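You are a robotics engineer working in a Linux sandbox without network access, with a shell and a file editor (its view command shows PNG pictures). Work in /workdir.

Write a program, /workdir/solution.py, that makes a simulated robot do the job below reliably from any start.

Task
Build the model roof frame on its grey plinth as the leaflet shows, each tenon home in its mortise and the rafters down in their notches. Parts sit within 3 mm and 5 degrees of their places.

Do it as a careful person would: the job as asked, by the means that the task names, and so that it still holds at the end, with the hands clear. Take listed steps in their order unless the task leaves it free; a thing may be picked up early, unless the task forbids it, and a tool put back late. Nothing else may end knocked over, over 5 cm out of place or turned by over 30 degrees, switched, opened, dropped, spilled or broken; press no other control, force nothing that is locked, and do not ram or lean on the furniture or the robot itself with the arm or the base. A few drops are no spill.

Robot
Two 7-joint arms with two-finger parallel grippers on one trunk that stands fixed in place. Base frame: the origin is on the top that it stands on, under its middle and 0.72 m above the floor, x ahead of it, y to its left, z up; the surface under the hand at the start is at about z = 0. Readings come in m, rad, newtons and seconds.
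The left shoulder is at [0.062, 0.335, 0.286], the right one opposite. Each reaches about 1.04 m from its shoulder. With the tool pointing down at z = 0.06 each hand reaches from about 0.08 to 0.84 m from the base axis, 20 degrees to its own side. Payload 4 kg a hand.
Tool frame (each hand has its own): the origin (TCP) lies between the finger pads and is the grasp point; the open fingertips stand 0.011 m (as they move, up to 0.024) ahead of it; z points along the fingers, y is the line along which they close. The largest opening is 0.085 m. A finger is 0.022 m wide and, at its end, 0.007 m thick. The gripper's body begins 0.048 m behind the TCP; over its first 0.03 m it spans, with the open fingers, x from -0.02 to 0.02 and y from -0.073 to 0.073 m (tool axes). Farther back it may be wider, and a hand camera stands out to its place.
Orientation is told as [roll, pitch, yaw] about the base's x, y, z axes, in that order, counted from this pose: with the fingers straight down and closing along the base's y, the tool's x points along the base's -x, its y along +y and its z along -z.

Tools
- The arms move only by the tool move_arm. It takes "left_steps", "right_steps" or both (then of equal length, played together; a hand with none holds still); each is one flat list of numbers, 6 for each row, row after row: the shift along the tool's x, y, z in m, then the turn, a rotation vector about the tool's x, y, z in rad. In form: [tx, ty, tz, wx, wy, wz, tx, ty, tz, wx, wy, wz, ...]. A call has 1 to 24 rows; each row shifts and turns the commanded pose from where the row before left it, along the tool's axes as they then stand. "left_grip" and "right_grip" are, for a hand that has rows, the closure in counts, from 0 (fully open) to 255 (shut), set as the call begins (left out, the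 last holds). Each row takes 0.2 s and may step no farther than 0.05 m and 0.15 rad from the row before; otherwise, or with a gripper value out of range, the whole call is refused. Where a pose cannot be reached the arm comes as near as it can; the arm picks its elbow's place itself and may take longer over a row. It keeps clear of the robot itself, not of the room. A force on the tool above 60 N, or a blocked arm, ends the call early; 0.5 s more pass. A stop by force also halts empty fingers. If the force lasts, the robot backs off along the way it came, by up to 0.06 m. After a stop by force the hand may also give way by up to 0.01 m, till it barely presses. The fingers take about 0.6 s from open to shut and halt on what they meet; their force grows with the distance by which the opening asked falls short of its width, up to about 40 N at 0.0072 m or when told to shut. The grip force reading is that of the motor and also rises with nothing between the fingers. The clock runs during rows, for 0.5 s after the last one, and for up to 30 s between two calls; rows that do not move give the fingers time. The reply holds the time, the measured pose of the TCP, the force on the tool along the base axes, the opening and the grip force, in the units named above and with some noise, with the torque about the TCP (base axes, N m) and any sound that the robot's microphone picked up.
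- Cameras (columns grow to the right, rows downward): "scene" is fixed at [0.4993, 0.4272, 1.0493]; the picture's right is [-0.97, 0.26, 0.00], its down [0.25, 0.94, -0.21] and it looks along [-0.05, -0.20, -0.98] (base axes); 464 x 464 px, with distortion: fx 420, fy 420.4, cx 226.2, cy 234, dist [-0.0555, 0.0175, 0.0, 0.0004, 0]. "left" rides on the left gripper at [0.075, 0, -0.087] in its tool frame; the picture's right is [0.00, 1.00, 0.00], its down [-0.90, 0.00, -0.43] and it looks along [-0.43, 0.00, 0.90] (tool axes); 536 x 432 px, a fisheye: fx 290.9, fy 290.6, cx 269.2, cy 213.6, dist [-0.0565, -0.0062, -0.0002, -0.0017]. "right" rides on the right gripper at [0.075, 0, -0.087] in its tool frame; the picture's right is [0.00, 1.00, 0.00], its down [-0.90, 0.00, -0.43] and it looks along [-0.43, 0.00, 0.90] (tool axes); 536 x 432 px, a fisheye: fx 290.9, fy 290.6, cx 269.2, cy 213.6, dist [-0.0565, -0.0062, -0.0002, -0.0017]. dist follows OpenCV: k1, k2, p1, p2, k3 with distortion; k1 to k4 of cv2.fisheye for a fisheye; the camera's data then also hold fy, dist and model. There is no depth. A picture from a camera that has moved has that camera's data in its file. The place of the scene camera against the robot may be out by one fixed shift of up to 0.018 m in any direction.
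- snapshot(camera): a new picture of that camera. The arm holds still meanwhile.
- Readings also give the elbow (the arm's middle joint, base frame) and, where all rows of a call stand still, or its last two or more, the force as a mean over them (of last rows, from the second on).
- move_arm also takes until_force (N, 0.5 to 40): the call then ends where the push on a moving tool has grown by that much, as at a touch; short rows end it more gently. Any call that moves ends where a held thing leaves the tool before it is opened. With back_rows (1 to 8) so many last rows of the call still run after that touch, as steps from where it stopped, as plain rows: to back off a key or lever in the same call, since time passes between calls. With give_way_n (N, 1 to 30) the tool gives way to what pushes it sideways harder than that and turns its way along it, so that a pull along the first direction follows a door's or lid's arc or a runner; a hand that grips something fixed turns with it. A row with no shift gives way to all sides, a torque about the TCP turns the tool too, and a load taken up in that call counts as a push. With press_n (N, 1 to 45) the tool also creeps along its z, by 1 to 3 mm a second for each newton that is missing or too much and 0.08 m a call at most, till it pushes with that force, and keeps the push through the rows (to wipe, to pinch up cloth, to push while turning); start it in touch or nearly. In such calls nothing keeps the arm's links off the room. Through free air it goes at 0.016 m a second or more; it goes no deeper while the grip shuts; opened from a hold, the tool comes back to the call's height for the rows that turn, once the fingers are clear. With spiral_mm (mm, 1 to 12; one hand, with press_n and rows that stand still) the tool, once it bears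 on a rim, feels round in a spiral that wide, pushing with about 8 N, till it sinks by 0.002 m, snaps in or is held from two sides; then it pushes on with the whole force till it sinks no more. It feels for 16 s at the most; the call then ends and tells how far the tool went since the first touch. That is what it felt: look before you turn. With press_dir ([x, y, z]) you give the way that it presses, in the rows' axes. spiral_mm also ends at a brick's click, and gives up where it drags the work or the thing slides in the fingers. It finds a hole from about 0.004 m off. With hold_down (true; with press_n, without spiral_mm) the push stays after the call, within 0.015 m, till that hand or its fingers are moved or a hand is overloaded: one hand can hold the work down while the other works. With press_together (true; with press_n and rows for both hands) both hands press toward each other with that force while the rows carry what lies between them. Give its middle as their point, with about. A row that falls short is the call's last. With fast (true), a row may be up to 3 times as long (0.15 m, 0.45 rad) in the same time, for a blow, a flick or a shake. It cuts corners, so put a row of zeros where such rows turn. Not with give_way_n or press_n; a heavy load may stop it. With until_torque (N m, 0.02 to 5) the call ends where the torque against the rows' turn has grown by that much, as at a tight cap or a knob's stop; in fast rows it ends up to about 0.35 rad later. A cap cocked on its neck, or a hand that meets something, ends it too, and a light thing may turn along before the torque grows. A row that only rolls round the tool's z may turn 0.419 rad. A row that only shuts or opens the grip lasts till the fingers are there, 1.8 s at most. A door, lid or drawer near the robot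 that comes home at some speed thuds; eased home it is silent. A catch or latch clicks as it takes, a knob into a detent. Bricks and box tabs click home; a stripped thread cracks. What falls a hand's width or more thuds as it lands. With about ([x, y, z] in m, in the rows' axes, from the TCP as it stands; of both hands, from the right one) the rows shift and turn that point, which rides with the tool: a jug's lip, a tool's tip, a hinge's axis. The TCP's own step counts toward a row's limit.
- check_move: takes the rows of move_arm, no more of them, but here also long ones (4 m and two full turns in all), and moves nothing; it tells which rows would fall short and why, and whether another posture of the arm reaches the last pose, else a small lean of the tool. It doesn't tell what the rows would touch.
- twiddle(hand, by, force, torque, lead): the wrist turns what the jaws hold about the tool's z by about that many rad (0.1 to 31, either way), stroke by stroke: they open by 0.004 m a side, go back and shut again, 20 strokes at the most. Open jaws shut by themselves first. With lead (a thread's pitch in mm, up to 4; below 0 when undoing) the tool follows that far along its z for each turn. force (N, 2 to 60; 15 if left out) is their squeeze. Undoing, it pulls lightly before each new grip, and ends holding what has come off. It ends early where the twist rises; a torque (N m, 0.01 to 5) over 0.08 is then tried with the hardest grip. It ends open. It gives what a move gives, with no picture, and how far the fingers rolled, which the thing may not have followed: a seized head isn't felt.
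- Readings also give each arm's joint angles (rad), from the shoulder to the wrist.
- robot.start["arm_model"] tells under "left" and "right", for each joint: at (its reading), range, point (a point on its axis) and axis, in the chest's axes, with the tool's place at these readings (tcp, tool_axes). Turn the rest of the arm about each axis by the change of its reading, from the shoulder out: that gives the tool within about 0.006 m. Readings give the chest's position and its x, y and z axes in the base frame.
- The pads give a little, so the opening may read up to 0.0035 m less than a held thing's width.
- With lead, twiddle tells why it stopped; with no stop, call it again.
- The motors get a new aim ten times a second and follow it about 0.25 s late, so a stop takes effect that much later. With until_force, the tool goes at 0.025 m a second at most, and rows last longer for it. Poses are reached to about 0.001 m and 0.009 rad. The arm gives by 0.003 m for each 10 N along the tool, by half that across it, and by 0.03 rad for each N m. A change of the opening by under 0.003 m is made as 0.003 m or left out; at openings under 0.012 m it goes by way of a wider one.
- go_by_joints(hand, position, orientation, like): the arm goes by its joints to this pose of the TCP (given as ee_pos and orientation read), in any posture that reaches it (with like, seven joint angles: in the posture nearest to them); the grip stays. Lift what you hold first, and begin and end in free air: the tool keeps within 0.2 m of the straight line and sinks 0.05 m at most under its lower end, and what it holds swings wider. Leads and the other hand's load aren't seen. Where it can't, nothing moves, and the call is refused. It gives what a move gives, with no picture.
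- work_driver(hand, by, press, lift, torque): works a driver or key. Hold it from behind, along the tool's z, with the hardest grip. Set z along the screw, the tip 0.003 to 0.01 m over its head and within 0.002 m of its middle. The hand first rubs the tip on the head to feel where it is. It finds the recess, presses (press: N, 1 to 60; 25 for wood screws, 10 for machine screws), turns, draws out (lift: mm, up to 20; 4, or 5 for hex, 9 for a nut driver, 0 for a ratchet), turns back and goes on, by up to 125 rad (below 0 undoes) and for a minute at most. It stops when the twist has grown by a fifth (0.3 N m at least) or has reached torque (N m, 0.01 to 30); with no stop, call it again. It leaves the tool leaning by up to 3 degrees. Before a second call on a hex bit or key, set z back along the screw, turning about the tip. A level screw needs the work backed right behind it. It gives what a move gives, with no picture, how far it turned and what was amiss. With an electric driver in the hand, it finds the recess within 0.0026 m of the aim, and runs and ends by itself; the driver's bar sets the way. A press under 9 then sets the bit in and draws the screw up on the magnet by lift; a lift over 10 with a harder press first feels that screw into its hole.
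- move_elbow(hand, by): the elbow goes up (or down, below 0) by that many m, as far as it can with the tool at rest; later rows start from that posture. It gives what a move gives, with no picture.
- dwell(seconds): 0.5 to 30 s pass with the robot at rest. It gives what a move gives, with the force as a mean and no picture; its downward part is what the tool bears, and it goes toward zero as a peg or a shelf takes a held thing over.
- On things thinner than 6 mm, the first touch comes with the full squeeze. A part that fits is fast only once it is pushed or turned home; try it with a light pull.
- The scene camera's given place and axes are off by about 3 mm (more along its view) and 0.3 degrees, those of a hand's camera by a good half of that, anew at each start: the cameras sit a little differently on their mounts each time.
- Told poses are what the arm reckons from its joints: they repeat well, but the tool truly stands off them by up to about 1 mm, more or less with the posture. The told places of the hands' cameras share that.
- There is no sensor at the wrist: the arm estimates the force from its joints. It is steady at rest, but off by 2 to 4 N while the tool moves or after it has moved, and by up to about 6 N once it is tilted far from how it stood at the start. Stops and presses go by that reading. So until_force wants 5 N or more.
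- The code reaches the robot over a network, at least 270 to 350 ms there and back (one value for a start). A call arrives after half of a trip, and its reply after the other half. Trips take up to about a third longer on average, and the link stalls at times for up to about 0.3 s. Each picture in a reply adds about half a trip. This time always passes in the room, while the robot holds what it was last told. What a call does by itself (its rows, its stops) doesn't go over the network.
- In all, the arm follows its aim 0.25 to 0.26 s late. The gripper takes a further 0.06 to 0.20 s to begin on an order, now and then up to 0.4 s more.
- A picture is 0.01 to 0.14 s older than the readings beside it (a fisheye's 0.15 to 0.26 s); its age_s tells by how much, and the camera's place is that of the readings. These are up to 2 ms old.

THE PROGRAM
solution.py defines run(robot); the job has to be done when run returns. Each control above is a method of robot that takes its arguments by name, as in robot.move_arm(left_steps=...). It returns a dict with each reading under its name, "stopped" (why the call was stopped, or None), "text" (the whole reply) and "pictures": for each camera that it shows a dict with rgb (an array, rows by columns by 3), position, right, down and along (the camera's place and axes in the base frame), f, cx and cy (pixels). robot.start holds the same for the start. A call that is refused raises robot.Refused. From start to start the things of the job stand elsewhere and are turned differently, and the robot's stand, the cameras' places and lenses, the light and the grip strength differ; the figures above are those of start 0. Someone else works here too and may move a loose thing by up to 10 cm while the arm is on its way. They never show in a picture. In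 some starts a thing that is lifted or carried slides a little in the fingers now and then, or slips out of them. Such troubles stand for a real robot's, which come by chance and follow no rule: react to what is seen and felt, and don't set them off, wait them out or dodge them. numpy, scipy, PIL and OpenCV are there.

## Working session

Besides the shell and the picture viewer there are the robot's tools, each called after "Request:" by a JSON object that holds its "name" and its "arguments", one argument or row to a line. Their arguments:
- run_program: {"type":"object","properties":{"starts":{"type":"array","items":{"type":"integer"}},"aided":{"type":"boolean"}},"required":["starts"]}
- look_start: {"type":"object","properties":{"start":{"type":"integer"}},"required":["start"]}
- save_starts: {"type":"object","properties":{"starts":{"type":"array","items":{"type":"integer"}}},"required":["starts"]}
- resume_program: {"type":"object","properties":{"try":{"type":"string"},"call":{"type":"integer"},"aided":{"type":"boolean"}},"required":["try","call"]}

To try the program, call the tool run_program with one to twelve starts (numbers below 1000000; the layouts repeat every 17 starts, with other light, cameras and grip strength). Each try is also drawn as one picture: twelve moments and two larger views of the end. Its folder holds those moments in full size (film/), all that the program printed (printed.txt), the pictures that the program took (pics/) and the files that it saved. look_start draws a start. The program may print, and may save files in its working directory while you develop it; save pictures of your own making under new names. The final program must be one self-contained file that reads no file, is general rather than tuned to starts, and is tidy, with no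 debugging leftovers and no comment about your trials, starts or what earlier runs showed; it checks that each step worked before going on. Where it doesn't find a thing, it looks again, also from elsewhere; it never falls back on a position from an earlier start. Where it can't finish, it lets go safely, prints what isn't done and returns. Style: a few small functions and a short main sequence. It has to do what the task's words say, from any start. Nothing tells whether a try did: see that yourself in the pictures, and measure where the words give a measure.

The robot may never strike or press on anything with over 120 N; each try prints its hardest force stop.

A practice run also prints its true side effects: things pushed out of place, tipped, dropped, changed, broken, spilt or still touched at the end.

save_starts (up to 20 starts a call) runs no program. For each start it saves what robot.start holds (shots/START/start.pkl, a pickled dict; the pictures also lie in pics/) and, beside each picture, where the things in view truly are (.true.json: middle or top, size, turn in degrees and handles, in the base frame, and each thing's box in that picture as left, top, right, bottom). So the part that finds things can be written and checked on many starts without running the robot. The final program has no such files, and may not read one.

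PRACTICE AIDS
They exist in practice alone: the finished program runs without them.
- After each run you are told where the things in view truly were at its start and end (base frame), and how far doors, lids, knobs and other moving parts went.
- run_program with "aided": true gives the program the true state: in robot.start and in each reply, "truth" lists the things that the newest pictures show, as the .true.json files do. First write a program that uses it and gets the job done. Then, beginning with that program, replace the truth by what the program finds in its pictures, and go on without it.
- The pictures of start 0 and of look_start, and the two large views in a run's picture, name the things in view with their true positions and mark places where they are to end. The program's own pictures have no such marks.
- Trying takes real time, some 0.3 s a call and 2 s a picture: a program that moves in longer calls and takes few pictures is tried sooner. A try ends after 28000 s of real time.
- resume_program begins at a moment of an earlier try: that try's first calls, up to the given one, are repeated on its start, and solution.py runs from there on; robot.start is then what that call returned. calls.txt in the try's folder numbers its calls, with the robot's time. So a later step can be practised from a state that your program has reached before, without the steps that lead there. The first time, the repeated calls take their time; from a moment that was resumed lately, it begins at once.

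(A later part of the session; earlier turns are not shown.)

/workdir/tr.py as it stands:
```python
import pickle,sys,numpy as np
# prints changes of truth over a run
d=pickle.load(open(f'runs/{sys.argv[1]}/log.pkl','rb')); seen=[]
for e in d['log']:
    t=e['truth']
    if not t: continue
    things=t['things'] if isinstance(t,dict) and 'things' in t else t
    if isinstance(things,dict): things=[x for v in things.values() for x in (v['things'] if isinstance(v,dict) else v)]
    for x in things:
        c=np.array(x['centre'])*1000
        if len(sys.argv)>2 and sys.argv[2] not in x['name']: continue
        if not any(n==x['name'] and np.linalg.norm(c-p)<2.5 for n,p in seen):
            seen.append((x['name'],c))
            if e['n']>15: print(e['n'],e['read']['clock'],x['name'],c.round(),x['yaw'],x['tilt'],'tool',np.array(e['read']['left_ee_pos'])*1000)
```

View /workdir/runs/025_start102/film.png

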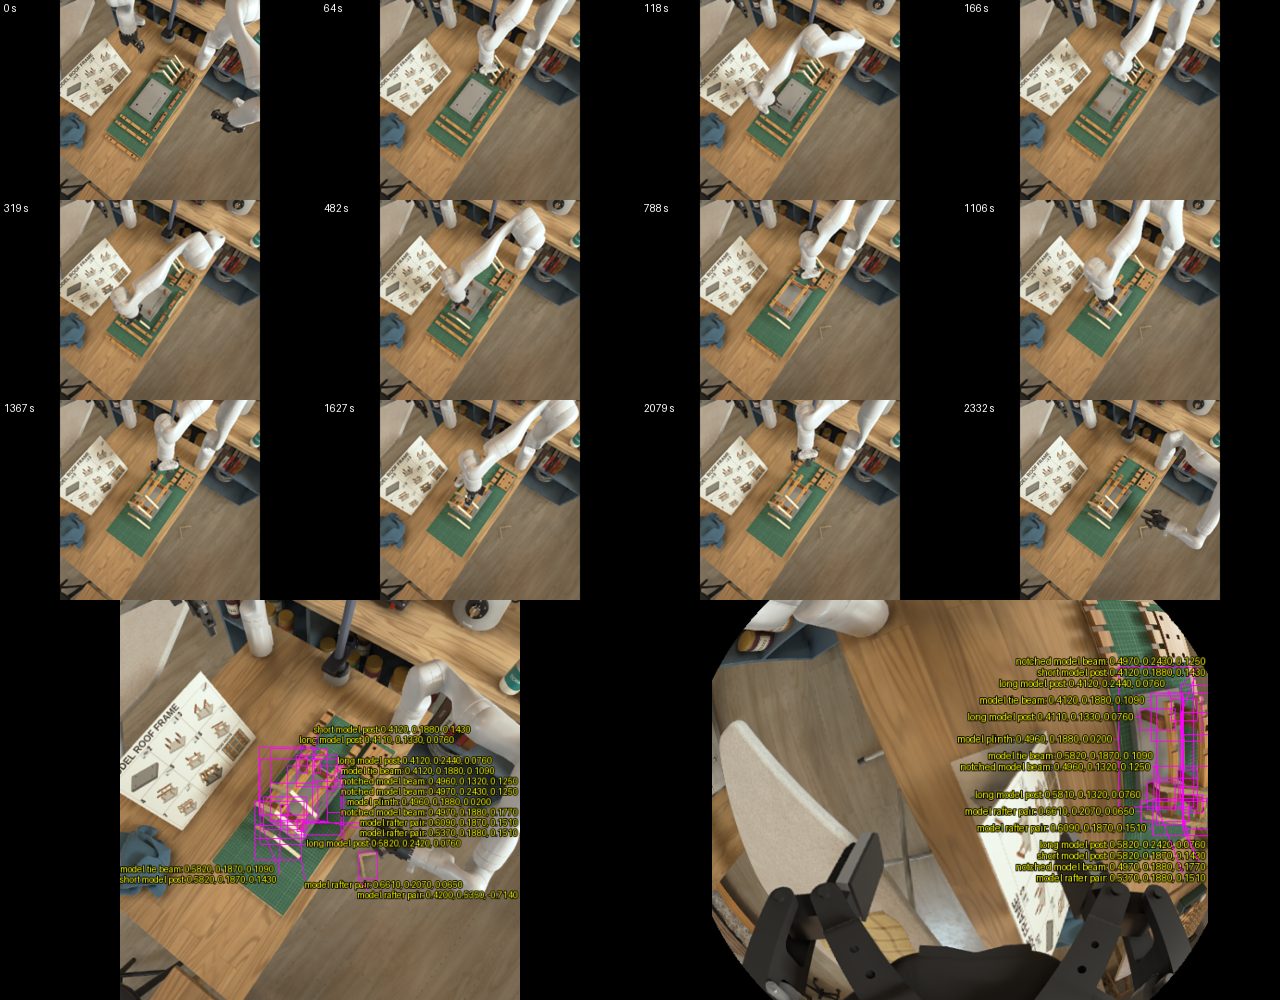

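```bash
cd /workdir; python tr.py 025_start103 | sed -n 1,70p; grep -v '^    ' runs/025_start103/debug.txt | grep -v 'seated\|elbow' | sed -n 1,110p | cut -c1-200
```

```text
28 78.3 long model post [358. 307.  92.] 179.0 1 tool [358.3 307.3 123.3]
30 83.0 long model post [648. 257. 100.] 179.0 0 tool [648.2 257.5 130.7]
32 85.8 long model post [648. 257.  81.] 179.0 0 tool [648.6 256.9 111. ]
34 88.2 long model post [648. 257.  76.] 179.0 0 tool [648.6 257.8 106.6]
45 104.7 long model post [359. 355.  91.] 179.0 0 tool [359.2 355.5 123.4]
47 109.5 long model post [647. 147.  98.] 179.0 0 tool [647.  147.5 129.1]
49 112.4 long model post [646. 148.  80.] 179.0 0 tool [646.5 147.7 111.3]
51 114.7 long model post [647. 148.  76.] 179.0 0 tool [647.3 148.  106.9]
62 133.1 long model post [311. 308.  91.] 179.0 1 tool [313.8 307.9 122.1]
68 140.9 long model post [352. 296.  93.] 180.0 0 tool [355.1 295.8 167.4]
75 154.8 long model post [ 320.  605. -711.] 14.0 90 tool [460.9 323.6 196.4]
114 279.3 long model post [263. 309.  91.] 179.0 1 tool [268.8 308.8 121.1]
116 283.4 long model post [479. 260.  99.] 179.0 0 tool [485.7 259.9 129.3]
118 286.3 long model post [479. 260.  81.] 179.0 0 tool [484.9 260.1 110.6]
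120 288.5 long model post [479. 260.  76.] 179.0 1 tool [485.2 260.1 105.4]
474 1445.4 model rafter pair [334. 179.  92.] 179.0 1 tool [333.9 178.9 155.6]
476 1452.5 model rafter pair [731. 253.  79.] 179.0 0 tool [731.1 253.1 142.7]
482 1494.2 model rafter pair [732. 253.  65.] 179.0 0 tool [288.5 177.9 180.8]
487 1500.7 model rafter pair [288. 179.  91.] 179.0 0 tool [287.9 177.8 155.1]
489 1507.7 model rafter pair [577. 312.  76.] -91.0 0 tool [577.4 312.1 142.9]
495 1549.5 model rafter pair [577. 311.  65.] -91.0 0 tool [379.5 178.4 180.3]
500 1555.1 model rafter pair [380. 178.  92.] 180.0 0 tool [379.7 178.4 155.3]
502 1561.0 model rafter pair [583.  98.  80.] -91.0 1 tool [583.4  98.9 142.4]
509 1602.5 model rafter pair [583.  97.  65.] -91.0 0 tool [434.8 370.4 195.7]
survey 20 0 r0.87(379,178,67,t0) r0.84(333,178,67,t0) r0.76(240,179,66,t0) r0.74(287,179,67,t0) l0.81(358,307,67,t1) l0.77(262,308,67,t1) l0.76(359,355,67,t1) l0.73(310,308,66,t0) n0.87(767,225,17,t0)
STEP 0 long post call 20 clock 32.9 real 90
  pick [358.6 307.3  67.4] [ 0.1  0.5 -1.8] cost 0.0 [-0.  -0.  30.5] [ 0. -0. 90.] 18 12
  hover 0.75 [-0.05  0.35  0.18 -0.14 -0.41  0.32]
  gripped 18.1 [-0.3  -0.44 -0.26 -0.39 -0.12  0.01] [0.3 1.1 0.7]
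  destination [648.  257.6  76.5] [-0.1 -0.  -0.8] hold [ 0.5  0.1 29.6] [ 0.6  0.1 90. ]
STEP 1 long post call 37 clock 92.7 real 158
  pick [359.1 355.5  67.5] [ 0.4  0.3 -0.5] cost 0.0 [-0.  -0.  30.5] [ 0. -0. 90.] 18 12
  hover 0.94 [-0.04  0.19 -0.09  0.39 -0.28 -0.3 ]
  gripped 18.1 [ 0.37  0.32  0.17 -0.16 -0.04 -0.02] [-0.1  0.7  0. ]
  destination [646.5 147.6  76.6] [-0.1 -0.  -0.8] hold [ 0.4 -0.  29.8] [ 0.1 -0.7 90. ]
STEP 2 long post call 54 clock 119.2 real 201
  pick [310.3 308.2  67. ] [ 0.1  0.3 -1.2] cost 2.0 [ 3.1 -0.  30.2] [  0. -10. 180.] 18 12
  hover 0.73 [-0.63 -0.11  0.05  0.08  0.01  0.71]
  gripped 18.1 [-0.25 -0.58  0.34 -0.03  0.    0.26] [0.3 0.6 1.1]
  destination [478.  259.9  76.3] [-0.1 -0.  -0.8] hold [ 3.9  0.6 30.2] [  0.6 -10.5 179.9]
Trouble: emulated slip at [0.3556, 0.2966, 0.1518]
STEP 2 long post call 65 clock 138.8 real 230
  !! 70 149.2 ['heard: thud', 'stopped in row 12 (left hand): the held thing left the tool; the commanded pose is now the measured one'] [  4.  10.  13.  96.  -2.  74. -80.] 0.0 [0.4372, 0.3728, 0.301
Trouble: stopped in row 12 (left hand): the held thing left the tool; the commanded pose is now the measured one
STEP 2 long post call 70 clock 149.2 real 249
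  !! 71 150.3 ['heard: thud'] [  4.  10.  13.  96.  -2.  74. -80.] 0.0 [0.4372, 0.3729, 0.301]
survey 89 2 r0.87(379,178,67,t0) r0.82(333,178,67,t0) r0.82(241,180,67,t0) r0.81(287,179,67,t0) l0.76(262,309,66,t0) n0.87(767,226,17,t0) n0.84(816,225,17,t0) n0.83(864,224,17,t0) t0.80(931,204,8,t90)
survey 106 2 r0.87(379,178,67,t0) r0.82(333,178,67,t0) r0.82(241,180,67,t0) r0.81(287,179,67,t0) l0.76(262,309,66,t0) n0.87(767,226,17,t0) n0.84(816,225,17,t0) n0.83(864,224,17,t0) t0.80(931,204,8,t90
STEP 2 long post call 106 clock 236.8 real 419
  pick [262.1 309.   66.5] [ 0.1  0.  -0.6] cost 4.0 [ 6.2 -0.  29.4] [  0. -20. 180.] 18 12
  hover 0.79 [ 0.11 -0.26  0.44 -0.02  0.12  0.09]
  gripped 18.1 [-0.17  0.14  0.29  0.17 -0.15  0.14] [0.3 1.8 1. ]
  destination [478.3 259.8  76.4] [-0.  -0.  -0.7] hold [ 7.   0.6 29.1] [  0.7 -20.4 179.8]
STEP 3 long post call 123 clock 292.8 real 524
Trouble: no long post that can be taken
STEP 3 long post call 123 clock 292.8 real 559
survey 141 3 r0.86(333,178,67,t0) r0.85(379,178,67,t0) r0.83(287,179,67,t0) r0.78(241,180,67,t0) n0.86(768,226,17,t0) n0.85(864,224,17,t0) n0.84(816,225,17,t0) t0.84(472,342,16,t0) t0.79(931,204,8,t90
survey 159 3 r0.86(333,178,67,t0) r0.85(379,178,67,t0) r0.83(287,179,67,t0) r0.78(241,180,67,t0) n0.86(768,226,17,t0) n0.85(864,224,17,t0) n0.84(816,225,17,t0) t0.84(472,342,16,t0) t0.79(931,204,8,t90
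STEP 3 long post call 159 clock 411.3 real 735
  pick [340.5 129.3  41.9] [153.6 -43.7  -0.5] cost 88.7 [23.   0.  -4.7] [-90.  45. -90.] 47 12
  hover 0.23 [ 0.55  0.37 -0.19  0.67 -0.33 -0.11]
Trouble: the long post is not where it was seen
STEP 3 long post call 162 clock 448.9 real 793
survey 181 3 r0.86(379,178,67,t0) r0.82(333,178,67,t0) r0.75(287,179,67,t0) n0.87(768,226,17,t0) n0.84(816,225,17,t0) n0.83(864,224,17,t0) t0.87(472,342,17,t2) t0.76(931,204,9,t90) s0.85(263,356,48,t1
survey 199 3 r0.86(379,178,67,t0) r0.82(333,178,67,t0) r0.75(287,179,67,t0) n0.87(768,226,17,t0) n0.84(816,225,17,t0) n0.83(864,224,17,t0) t0.87(472,342,17,t2) t0.76(931,204,9,t90) s0.85(263,356,48,t1
STEP 3 long post call 199 clock 543.8 real 978
Trouble: no long post that can be taken
STEP 3 long post call 199 clock 543.8 real 1013
survey 218 3 r0.86(379,177,67,t0) r0.79(333,178,67,t0) r0.79(287,179,67,t0) r0.77(241,180,67,t0) n0.87(768,225,17,t0) n0.82(864,224,17,t1) n0.82(816,225,17,t0) t0.83(472,342,17,t0) t0.79(932,204,8,t90
survey 236 3 r0.86(379,177,67,t0) r0.79(333,178,67,t0) r0.79(287,179,67,t0) r0.77(241,180,67,t0) n0.87(768,225,17,t0) n0.82(864,224,17,t1) n0.82(816,225,17,t0) t0.83(472,342,17,t0) t0.79(932,204,8,t90
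STEP 3 long post call 236 clock 660.9 real 1182
  pick [287.8 179.4  67.7] [ 0.4  0.1 88.9] cost 0.0 [-0.  0. 63.] [ 0. -0.  0.] 12 12
  hover 0.98 [ 0.29 -0.05 -0.22 -0.31 -0.29  0.29]
  gripped 12.0 [ 0.11  0.05  0.73 -0.07  0.07 -0.11] [0.4 1.9 0. ]
  !! 243 705.2 ['stopped in row 3 (left hand): the held thing left the tool; the commanded pose is now the measured one'] [ 35.   9.   2. 130.  -0.  41.  58.] 0.0 [0.2875, 0.1796, 0.1558]
Trouble: stopped in row 3 (left hand): the held thing left the tool; the commanded pose is now the measured one
STEP 3 long post call 243 clock 705.2 real 1246
survey 262 3 r0.86(379,178,67,t0) r0.82(333,178,67,t0) r0.81(287,178,67,t0) r0.80(242,180,67,t0) n0.87(767,225,17,t0) n0.83(863,224,17,t0) n0.83(815,225,17,t0) t0.80(931,204,8,t90) t0.77(472,341,17,t1
survey 280 3 r0.86(379,178,67,t0) r0.82(333,178,67,t0) r0.81(287,178,67,t0) r0.80(242,180,67,t0) n0.87(767,225,17,t0) n0.83(863,224,17,t0) n0.83(815,225,17,t0) t0.80(931,204,8,t90) t0.77(472,341,17,t1
STEP 3 long post call 280 clock 796.4 real 1436
  pick [345.8 119.2  25.7] [110.7  24.7  81.8] cost 99.2 [-12.   28.2   1.5] [-54.7  30.   54.7] 47 12
  hover 0.20 [ 0.67 -0.05  0.26 -0.22 -0.45  0.1 ]
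Trouble: the long post is not where it was seen
STEP 3 long post call 283 clock 834.1 real 1503
survey 302 3 r0.85(333,179,67,t0) r0.84(379,178,66,t0) r0.80(287,178,67,t0) r0.77(242,180,67,t0) n0.87(768,226,17,t0) n0.84(864,225,16,t0) n0.83(816,225,17,t0) t0.84(472,342,17,t0) t0.75(931,205,8,t91
survey 319 3 r0.85(333,179,67,t0) r0.84(379,178,66,t0) r0.80(287,178,67,t0) r0.77(242,180,67,t0) n0.87(768,226,17,t0) n0.84(864,225,16,t0) n0.83(816,225,17,t0) t0.84(472,342,17,t0) t0.75(931,205,8,t91
STEP 3 long post call 319 clock 927.6 real 1660
Trouble: no long post that can be taken
STEP 3 long post call 319 clock 927.6 real 1713
survey 339 3 r0.88(379,178,67,t0) r0.81(333,178,67,t0) r0.73(287,178,67,t0) n0.87(768,226,17,t1) n0.84(864,224,17,t0) n0.82(816,225,17,t0) t0.85(472,342,17,t0) t0.76(932,204,8,t90) s0.84(263,356,48,t0
survey 356 3 r0.88(379,178,67,t0) r0.81(333,178,67,t0) r0.73(287,178,67,t0) n0.87(768,226,17,t1) n0.84(864,224,17,t0) n0.82(816,225,17,t0) t0.85(472,342,17,t0) t0.76(932,204,8,t90) s0.84(263,356,48,t0
STEP 3 long post call 356 clock 1048.1 real 1935
Trouble: no long post that can be taken
STEP 3 long post call 356 clock 1048.1 real 1965
survey 375 3 r0.85(379,178,67,t0) r0.78(241,179,67,t1) r0.74(333,178,67,t0) n0.87(768,226,17,t0) n0.85(864,224,17,t0) n0.83(816,225,17,t0) t0.87(472,342,17,t0) t0.78(932,204,8,t90) s0.79(262,356,48,t1
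survey 393 3 r0.85(379,178,67,t0) r0.78(241,179,67,t1) r0.74(333,178,67,t0) n0.87(768,226,17,t0) n0.85(864,224,17,t0) n0.83(816,225,17,t0) t0.87(472,342,17,t0) t0.78(932,204,8,t90) s0.79(262,356,48,t1
STEP 3 long post call 393 clock 1164.2 real 2177
Trouble: no long post that can be taken
STEP 3 long post call 393 clock 1164.2 real 2208
survey 411 3 r0.85(379,178,66,t0) r0.82(241,180,67,t0) r0.81(333,178,66,t0) r0.80(287,178,67,t0) n0.87(768,226,17,t1) n0.85(864,224,17,t0) n0.82(816,225,17,t0) t0.82(472,342,16,t0) t0.82(931,204,9,t90
survey 429 3 r0.85(379,178,66,t0) r0.82(241,180,67,t0) r0.81(333,178,66,t0) r0.80(287,178,67,t0) n0.87(768,226,17,t1) n0.85(864,224,17,t0) n0.82(816,225,17,t0) t0.82(472,342,16,t0) t0.82(931,204,9,t90
STEP 3 long post call 429 clock 1282.1 real 2400
Trouble: no long post that can be taken
STEP 3 long post call 429 clock 1282.1 real 2431
survey 448 3 r0.87(379,178,67,t0) r0.83(333,179,67,t0) r0.77(288,179,67,t0) r0.74(242,180,68,t0) n0.87(768,225,17,t1) n0.84(863,224,17,t0) n0.83(815,225,17,t0) t0.77(472,342,17,t1) t0.77(931,204,9,t90
survey 466 3 r0.87(379,178,67,t0) r0.83(333,179,67,t0) r0.77(288,179,67,t0) r0.74(242,180,68,t0) n0.87(768,225,17,t1) n0.84(863,224,17,t0) n0.83(815,225,17,t0) t0.77(472,342,17,t1) t0.77(931,204,9,t90
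STEP 3 long post call 466 clock 1401.0 real 2605
  pick [333.8 179.   67.5] [ 0.1 -0.1 89. ] cost 0.0 [-0.  0. 63.] [ 0. -0.  0.] 12 12
  hover 0.98 [-0.26 -0.07 -0.03 -0.16 -0.02  0.28]
  gripped 12.0 [ 0.14 -0.44 -0.11  0.21 -0.   -0.06] [0.2 1.1 0.2]
  rest 45.6 [731.2 252.9  64.6] [ 0.   0.  89.3] hold [-0.3 -0.3 62.7] [ 0.2 -0.  -0.1]
  down [ 0.41  0.05  0.88 -0.04  0.2  -0.02] [0.3 0.6 3.4]
  lies [731.2 252.9  64.6] [ 0.   0.  89.3]
STEP 3 long post call 479 clock 1458.3 real 2709
  pick [288.3 179.   67.8] [ 0.1  0.  89.2] cost 0.0 [-0.  0. 63.] [ 0. -0.  0.] 12 12
  hover 0.98 [-0.34  0.42 -0.54 -0.06 -0.16  0.07]
  gripped 12.0 [-0.59  0.15  0.52 -0.02  0.02 -0.27] [0.3 0.7 0.2]
  rest 52.6 [576.2 311.1  64.6] [  0.    0.  179.3] hold [-1.2 -0.4 63.4] [ 0.2 -0.3  0.1]
  down [-0.84 -0.57  0.83 -0.01  0.35  0.04] [-1.1  0.3  5. ]
  lies [576.2 311.1  64.6] [  0.    0.  179.3]
STEP 3 long post call 492 clock 1513.4 real 2808
  pick [379.8 178.3  67.4] [ 0.  -0.  89.2] cost 0.0 [-0.  0. 63.] [ 0. -0.  0.] 12 12
  hover 0.98 [-0.05  0.14 -0.31 -0.19 -0.13  0.07]
  gripped 12.0 [ 0.05  0.59  0.09 -0.06  0.23  0.16] [ 0.5  1.5 -0.1]
  rest 61.3 [583.4  98.8  64.6] [  0.    0.  179.3] hold [-0.4 -0.4 62.7] [ 0.2 -0.4  0. ]
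  down [-0.47  0.88  0.69 -0.01  0.11 -0.1 ] [0.3 0.1 3.1]
  lies [583.4  98.8  64.6] [  0.    0.  179.3]
STEP 3 long post call 505 clock 1566.8 real 2917
Trouble: no long post that can be taken
STEP 3 long post call 505 clock 1566.8 real 2958
survey 524 3 r0.93(732,253,65,t0) r0.90(583,97,65,t0) r0.88(576,311,65,t0) r0.74(241,179,66,t0) n0.85(768,226,17,t178) n0.83(864,224,16,t0) n0.82(816,225,17,t0) t0.87(472,342,17,t0) t0.79(932,204,8,t9
survey 541 3 r0.93(732,253,65,t0) r0.90(583,97,65,t0) r0.88(576,311,65,t0) r0.74(241,179,66,t0) n0.85(768,226,17,t178) n0.83(864,224,16,t0) n0.82(816,225,17,t0) t0.87(472,342,17,t0) t0.79(932,204,8,t9
STEP 3 long post call 541 clock 1686.9 real 3144
  pick [235.7 104.4  16.9] [ 95.9   4.3 -86.9] cost 89.9 [ 8.5 28.2 23.9] [ 39.2  37.8 116.6] 33 12
```

```bash
cd /workdir; cat src/f_plan.py
```

```text
# ---------------------------------------------------------------- the leaflet

class Step:
    """A part's place on the plinth, its joints (mouth, step that carries it) and how deep they go."""

    def __init__(self, shape, pose, depth, joints):
        self.shape, self.pose, self.depth = shape, pose, depth
        self.mouths, self.carriers = np.array([j[0] for j in joints], float), [j[1] for j in joints]


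def leaflet():
    posts = {(x, y): Step(LONG, shift(x, y, 45.5), 10, [((x, y, 0), None)]) for x, y in SOCKETS[::-1]}
    ties = {x: Step(TIE, shift(x, 0, 78) @ turn(Z, 90), 31, [((x, y, 101), posts[x, y]) for y in (-55, 55)])
            for x in (85, -85)}
    plates = {y: Step(PURLIN, shift(0, y, 94), 15, [((x, y, 101), posts[x, y]) for x in (-85, 85)]) for y in (-55, 55)}
    kings = {x: Step(SHORT, shift(x, 0, 112), 12, [((x, 0, 86), ties[x])]) for x in (85, -85)}
    ridge = Step(PURLIN, shift(0, 0, 146), 12, [((x, 0, 150), kings[x]) for x in (-85, 85)])
    rafters = [Step(RAFTER, shift(x, 0, 119.5) @ turn(Z, 90), 6,
                    [((x, -55, 102), plates[-55]), ((x, 55, 102), plates[55]), ((x, 0, 154), ridge)])
               for x in NOTCHES[::-1]]
    return [*posts.values(), *ties.values(), *plates.values(), *kings.values(), ridge, *rafters]


def equals(shape, T):
    """The poses in which the shape fills the same space."""
    return [T @ turn(Z, yaw) @ turn(X, flip) for yaw in range(0, 360, 90 if shape in POSTS else 180)
            for flip in (0, 180)[:1 + (shape is SHORT)]]


def nearest_equal(shape, T, like):
    return min(equals(shape, T), key=lambda pose: norm(gap(pose, like)[3:]))


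def misfit(part, T):
    """How far a part is from a pose, in mm and in degrees."""
    error = gap(nearest_equal(part.shape, T, part.T), part.T)
    return norm(error[:3]), np.degrees(norm(error[3:]))


def aligned(T, points, wanted, exact):
    """The pose T moved so that its points come near the wanted ones, and the exact ones onto them."""
    R = np.eye(4)
    R[:3, :3] = Rotation.align_vectors(*(np.vstack([p - p.mean(0), 5 * np.eye(3)]) for p in (wanted, points)))[0].as_matrix()
    return shift(*(wanted - apply(R, points))[exact].mean(0)) @ R @ T


# ---------------------------------------------------------------- grasps and free space

TIP = 24.


def grasp(point, yaw, tilt, depth=0.):
    """The tool's pose with its fingertips so far past a point."""
    return shift(*point) @ turn(Z, yaw) @ turn(Y, 180 + tilt) @ shift(0, 0, depth - TIP)


def bar_grasps(part, frame, half):
    """Across the upper face of a bar. One that is hard to get at turns into fingers that lean or stand askew."""
    face = max(range(0, 360, 90), key=lambda roll: (part.T @ frame @ turn(X, roll))[2, 2])
    wide, tall = half[:0:-1] if face % 180 else half[1:]
    turns = [(lean, 0) for lean in range(-24, 25, 3)] + [(0, skew) for skew in (-45, -30, 30, 45)]
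    for (lean, skew), catch in itertools.product(turns, (13, 10, 7.5, 5.5)):
        sin, cos = abs(np.sin(np.radians(lean))), np.cos(np.radians(lean))
        width = 2 * (wide * cos + tall * sin) / np.cos(np.radians(skew)) + 22 * abs(np.tan(np.radians(skew)))
        upright, leaning = frame @ turn(X, face), frame @ turn(X, face + lean)
        for along, yaw, tilt in itertools.product(np.linspace(-.75, .75, 7) / (1 + abs(skew) / 90), (0, 180), range(-45, 46, 15)):
            point = along * half[0], 0, tall * cos - wide * sin - catch + 11 * abs(np.sin(np.radians(tilt)))
            cost = abs(lean) + abs(skew) + abs(tilt) / 4 + 10 * abs(along) + (abs(catch - 5.5 - abs(tilt) / 15) if face else 90 / catch - 7)
            yield cost, leaning @ grasp(point, yaw + skew, tilt), upright @ grasp(point, yaw, tilt), width


def post_grasps(part):
    """Across the body, best below the upper shoulder and in line with the post; a lying post also as a bar."""
    frame, half = part.shape.boxes[1]
    for along, yaw, tilt, depth in itertools.product((1, 0, -1), range(0, 360, 90), range(-180, 180, 10), (6, 0, -3)):
        hold = frame @ grasp((0, 0, along * (half[2] - 12)), yaw, tilt, depth)
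        yield abs(tilt) / 5 + 6 - depth + 5 * (1 - along), hold, hold, 18
    if abs(part.T[2, 2]) < .8:
        yield from ((cost + 40, *rest) for cost, *rest in bar_grasps(part, frame @ turn(Y, 90), half[::-1]))


def rafter_grasps(part):
    """By the faces at the apex, or else by the edges of a leg, best slanting from the apex."""
    for yaw, tilt in itertools.product((0, 180), range(-50, 51, 10)):
        yield abs(tilt) / 5, *[grasp((0, 0, 39), yaw, tilt)] * 2, 12
    for (leg, _), side, along, yaw, tilt in itertools.product(RAFTER.boxes[:2], (-90, 90), range(-40, 41, 16), (0, 180), range(-60, 61, 10)):
        hold = leg @ turn(X, side) @ grasp((along, 0, 11 * abs(np.sin(np.radians(tilt))) - 4), yaw, tilt)
        yield 35 + 20 * hold[2, 2] + along * leg[0, 3] / 400, hold, hold, 16.4


def beam_grasps(part):
    """As a bar, or with the fingers in two notches."""
    yield from bar_grasps(part, np.eye(4), part.shape.high)
    for yaw, tilt in itertools.product((90, 270) * (part.shape is PURLIN), [*range(-55, -10, 5), *range(15, 60, 5)]):
        in_notches = grasp((0, 0, 3.2), yaw, tilt, TIP - fingertip(66)) @ shift(11 * np.sign(tilt), 0, 0)
        yield 10 + abs(tilt) / 5, in_notches, in_notches, 67


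def grasps(part):
    """Cost, the tool's pose on the part before and after the fingers shut, and the width between them."""
    return (post_grasps if part.shape in POSTS else beam_grasps if part.shape in BEAMS else rafter_grasps)(part)


def is_firm(shape, reach, hold):
    """Whether a grasp is good enough to fit the part with."""
    x, y, z = apply(reach, (0, 0, TIP))
    square = abs(reach[1, 1]) > .998
    return reach is hold if shape in POSTS else square and (shape is RAFTER or abs(x) < 40 and z < 1 and reach[2, 2] < -.94)


def useful_grasps(part):
    """A sample of the tool's poses for taking a part as it lies, so that it can be fitted or righted next."""
    def is_useful(cost, reach, hold):
        if part.shape in BEAMS:
            return cost < 15 and (part.T[2, 2] < .5 or is_firm(part.shape, reach, hold))
        return reach is hold and hold[2, 2] < -.45 and (part.T @ reach)[2, 2] < -.55

    return part.T @ RANDOM.choice([option[1] for option in grasps(part) if is_useful(*option[:3])], 16)


def lays(part):
    """Cost and pose for letting a part go. From a slant it falls onto its nearest face."""
    if part.shape in POSTS:
        return [(50, turn(Y, 90)), (90, turn(Y, 65)), (110, turn(Y, 115)), (150, np.eye(4))]
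    if part.shape is RAFTER:
        return [(50, np.eye(4)), (100, turn(X, 90)), (140, turn(X, 60)), (140, turn(X, 120))]
    up = -part.T[2] if part.held else part.T[2]
    lying = 90 * round(np.arctan2(abs(up[1]), up[2]) / (np.pi / 2))
    return [(12, turn(X, lying - 50)), (100, turn(X, lying))] if lying else [(50, np.eye(4))]


def fallen(shape, T):
    """The pose T after the part has tipped about its lowest edge onto its nearest face."""
    points = apply(T, shape.points)
    edge = points[points[:, 2].argmin()]
    up = max([*T[:3, :3].T, *-T[:3, :3].T], key=lambda axis: axis[2])
    tip = twist(np.r_[edge, Rotation.align_vectors(Z, up)[0].as_rotvec()])
    return resting(shape, tip @ shift(*-edge) @ T, edge[2])


class Body:
    """Boxes and their edges, for measuring gaps."""

    def __init__(self, boxes, ground=()):
        self.solids, self.boxes, self.points = boxes, boxes + list(ground), wire(boxes)

    def gap_to(self, other, T):
        """Least distance to another body at the pose T."""
        seen = apply(inv(T), self.points)
        near = ((seen > other.points.min(0) - 30) & (seen < other.points.max(0) + 30)).all(1)
        return min(distance(apply(T, other.points), self.boxes).min(), distance(seen[near], other.boxes).min(initial=30))


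@functools.cache
def body_of_hand(opening):
    return Body(hand_boxes(opening))


def holder_boxes(part):
    """The pieces of rack or stand under an upright post or rafter pair."""
    bars = [box((x, 0, 12), (28, 47, 25)) for x in (-79, 79)]
    pieces = [box((0, 0, 6), (49, 49, 12))] * (part.shape in POSTS) + bars * (part.shape is RAFTER)
    return placed(shift(*part.T[:2, 3], 9) @ turn(Z, heading(part.T)), pieces) * bool(abs(part.T[2, 2]) > .9)


def cheapest(options, surcharge):
    """Total cost and the option (cost, ...) for which it is about the least; (inf, None) if none will do."""
    best, patience = (np.inf, None), 12
    for option in sorted(options, key=lambda option: option[0]):
        if option[0] >= best[0] or patience == 0:
            break
        total = option[0] + surcharge(*option[1:])
        patience -= total < np.inf
        if total < best[0]:
            best = total, option
    return best
```

```bash
cd /workdir; cp -r src src_bak26
cat src/d_arm.py; cat t49.py; cat mk.sh
```

```text
# ---------------------------------------------------------------- the arm

class Trouble(Exception):
    """A step went wrong; it may be tried again."""


def pointing_down(x, y, z, yaw):
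    return shift(x, y, z) @ turn(Z, yaw) @ turn(Y, 180)


class Arm:
    """One arm: its commanded pose (aim), its measured pose (told) and its camera."""

    def __init__(self, robot, side):
        self.robot, self.side = robot, side
        self.read(robot.start)
        self.aim = self.told
        model = robot.start['arm_model'][side]
        shoulder, elbow, wrist = np.array(model['point'])[1::2] * 1000
        self.shoulder = shoulder + np.array(robot.start['chest position']) * 1000
        self.upper, self.fore = norm(elbow - shoulder), norm(wrist - elbow)
        self.length = norm(np.array(model['tcp']) * 1000 - wrist)
        self.mount = Frame(inv(self.told) @ camera_pose(robot.start['pictures'][side]))

    def read(self, reply):
        self.told = shift(*np.array(reply[self.side + '_ee_pos']) * 1000)
        self.told[:3, :3] = Rotation.from_euler('xyz', reply[self.side + '_orientation']).as_matrix()
        self.told = self.told @ turn(Y, 180)
        self.opening = reply[self.side + '_width'] * 1000
        self.force = np.array(reply[self.side + '_force'])
        self.elbow = np.array(reply[self.side + '_elbow']) * 1000

    def posture(self, T):
        """Distance from shoulder to wrist, and the wrist's bend and roll (degrees), with the elbow up."""
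        to_wrist = T[:3, 3] - self.length * T[:3, 2] - self.shoulder
        span = norm(to_wrist)
        hinge = np.cross(Z, to_wrist) / norm(to_wrist[:2])
        droop = np.arccos(np.clip((span ** 2 + self.fore ** 2 - self.upper ** 2) / (2 * span * self.fore), -1, 1))
        forearm = turn(hinge, np.degrees(droop))[:3, :3] @ to_wrist / span
        axis = np.cross(T[:3, 2], forearm)
        return span, np.degrees(np.arccos(forearm @ T[:3, 2])), np.degrees(np.arctan2(axis @ T[:3, 0], axis @ T[:3, 1]))

    def reaches(self, T, ease):
        span, bend, roll = self.posture(T)
        return 261 - 2 * ease < span < self.upper + self.fore - 6 + ease and 8 - ease < bend < 110 + ease \
            and abs(roll) < 150 + 3 * ease

    def within_reach(self, T):
        """The pose shifted toward or away from the shoulder, and turned, as far as the arm's reach and wrist need."""
        for _ in range(8):
            *level, up = T[:3, 3] - self.length * T[:3, 2] - self.shoulder
            span = np.clip(norm([*level, up]), 262, self.upper + self.fore - 7)
            T = shift(*np.array(level) * (np.sqrt(span ** 2 - up ** 2) / norm(level) - 1), 0) @ T
            _, bend, roll = self.posture(T)
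            if bend < 110:
                break
            T = T @ turn((np.sin(np.radians(roll)), np.cos(np.radians(roll)), 0), (bend - 109) / 2)
        return T

    def between(self, A, B, step=45.):
        """Poses from A to B on a straight line, rolling the way round that the wrist allows."""
        roll = self.posture(B)[2] - self.posture(A)[2]
        swing = gap(A, B @ turn(Z, -roll))[3:]
        whole = norm(swing + np.radians(roll) * Z)
        count = int(max(norm(B[:3, 3] - A[:3, 3]) / step, whole / (step / 330)) - 1e-6) + 1
        poses = []
        for s in np.arange(1, count + 1) / count:
            poses.append(A @ twist(np.r_[0, 0, 0, swing * s]) @ turn(Z, roll * s))
            poses[-1][:3, 3] = A[:3, 3] + s * (B[:3, 3] - A[:3, 3])
        return poses

    def move(self, *goals, opening=None, step=45., **options):
        """Goes through the goals; returns why it stopped early, or None."""
        poses = [self.aim]
        for goal in goals:
            poses += self.between(poses[-1], goal, step)
        if opening is not None:
            options[self.side + '_grip'] = int(np.clip(255 - 3 * opening, 0, 255))
        for first in range(0, len(poses) - 1, 24):
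            leg = poses[first:first + 25]
            rows = np.array([gap(a, b) for a, b in zip(leg, leg[1:])]) * np.repeat([.001, 1], 3)
            reply = self.robot.move_arm(**{self.side + '_steps': rows.ravel().tolist()}, **options)
            self.read(reply)
            self.aim = leg[-1]
            if reply['stopped'] or 'out of reach' in reply['text']:
                self.aim = self.stopped_at(leg) if 'as was asked' in str(reply['stopped']) else self.told
                return reply['stopped'] or 'out of reach'
        drift = gap(self.aim, self.told)
        if norm(self.force) < 4.5 and norm(drift[:3]) < 3:
            self.aim = self.aim @ twist(.35 * drift)

    def stopped_at(self, leg):
        """The commanded pose after a touch: on the rows' line, as far along as the tool got."""
        poses = [T for a, b in zip(leg, leg[1:]) for T in self.between(a, b, max(.1, norm(gap(a, b)[:3]) / 20))]
        return min([leg[0]] + poses, key=lambda T: norm(T[:3, 3] - self.told[:3, 3]))

    def raise_elbow(self):
        """Brings the elbow back up if it has sagged to one side."""
        to_wrist = self.told[:3, 3] - self.length * self.told[:3, 2] - self.shoulder
        span = norm(to_wrist)
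        along = min((span ** 2 + self.upper ** 2 - self.fore ** 2) / (2 * span), self.upper)
        top = self.shoulder[2] + (along * to_wrist[2] + np.sqrt(self.upper ** 2 - along ** 2) * norm(to_wrist[:2])) / span
        if top - self.elbow[2] > 20:
            print('  elbow', top - self.elbow[2], np.degrees(STATE['last']['left_joint angles']).round())  # dbg
            self.read(self.robot.move_elbow(hand=self.side, by=(top - self.elbow[2] - 3) / 1000))
            print('  elbow', top - self.elbow[2], np.degrees(STATE['last']['left_joint angles']).round(), deg(gap(self.aim, self.told)))  # dbg

    def look(self):
        picture = self.robot.snapshot(camera=self.side)['pictures'][self.side]
        return View(picture, self.told, self.mount, self.opening)


# planning-only recovery from dropped poses: t49.py kinds part parts [ids]
from t32 import *
import time,warnings,io,contextlib; warnings.filterwarnings('ignore')
D=pickle.load(open('drops.pkl','rb')); KIND='lllltt'+'nn'+'ss'+'n'+'rrrr'
def scenario(i):
    run,n,k,R=D[i]; job=load_job(run,n); part=job.loose[k]; part.T=max(equals(part.shape,R),key=lambda T:T[2,2]); job.fresh=True
    return job,part
def virtual(job,target,limit=10):
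    log=''
    for _ in range(limit+4):
        if not job.to_do: return True,log
        step=job.to_do[0]
        try: part,(cost,reach,hold,w,sl)=job.choose(step)
        except Trouble: return False,log+' STUCK'
        job.tries=2*(part in job.loose and is_firm(part.shape,reach,hold)); job.held=Part(part.shape,inv(hold),held=True); job.first_hold=job.held.T
        tag=('*' if part is target else '')+part.shape.name[0]+('' if part in job.loose else '!')
        job.loose=[p for p in job.loose if p is not part]; job.built={s:p for s,p in job.built.items() if p is not part}
        job.arm.opening=w if reach is hold else 18
        held=hold,job.arm.opening,job.room(); ch=job.destination(job.places(step) if job.tries and part.shape is step.shape else [],*held)[1]; fin=bool(ch)
        ch=ch or job.destination(job.rests(job.held),*held)[1]; job.held=None
        if ch is None: return False,log+' %s NOWHERE'%tag
        if fin:
            job.built[step]=Part(part.shape,ch[1]); log+=' %s>B'%tag
            if part is target: return True,log
        else:
            new=Part(part.shape,fallen(part.shape,ch[1])); job.loose.append(new); log+=' %s>(%d,%d,t%d)'%(tag,*new.T[:2,3],np.degrees(np.arccos(np.clip(new.T[2,2],-1,1))))
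            new.laid=True; job.set_downs+=1
            if part is target: target=new
            limit-=1
            if not limit: break
    return False,log+' LOOP'
if __name__=='__main__':
    ids=[int(a) for a in sys.argv[4:]] or [i for i in range(len(D)) if KIND[i%15] in sys.argv[1] and D[i][3][2,3]>-20]
    for i in ids[int(sys.argv[2])::int(sys.argv[3])]:
        job,part=scenario(i); t=time.time(); T=part.T; rel=inv(job.plinth.T)@T
        with contextlib.redirect_stdout(io.StringIO()): ok,log=virtual(job,part)
        print('OK  ' if ok else 'FAIL',KIND[i%15],i,'step',i%15,'at',T[:3,3].round().astype(int),'rel',rel[:2,3].round().astype(int),'t%d'%np.degrees(np.arccos(np.clip(T[2,2],-1,1))),log,'%ds'%(time.time()-t),flush=True)
#!/bin/bash
# mk.sh dev "troubles=1,resume=('009_start0',105),until=6,recover=1" | mk.sh final
cd /workdir
if [ "$1" = final ]; then cat src/*.py | grep -v '# dbg$' | sed 's/^     \([a-z]\)/    \1/' > solution.py
else cat src/*.py devhook.py | sed "s/^#CFG/CFG.update($2)/" > solution.py; fi
python -m py_compile solution.py && wc -l solution.py
```

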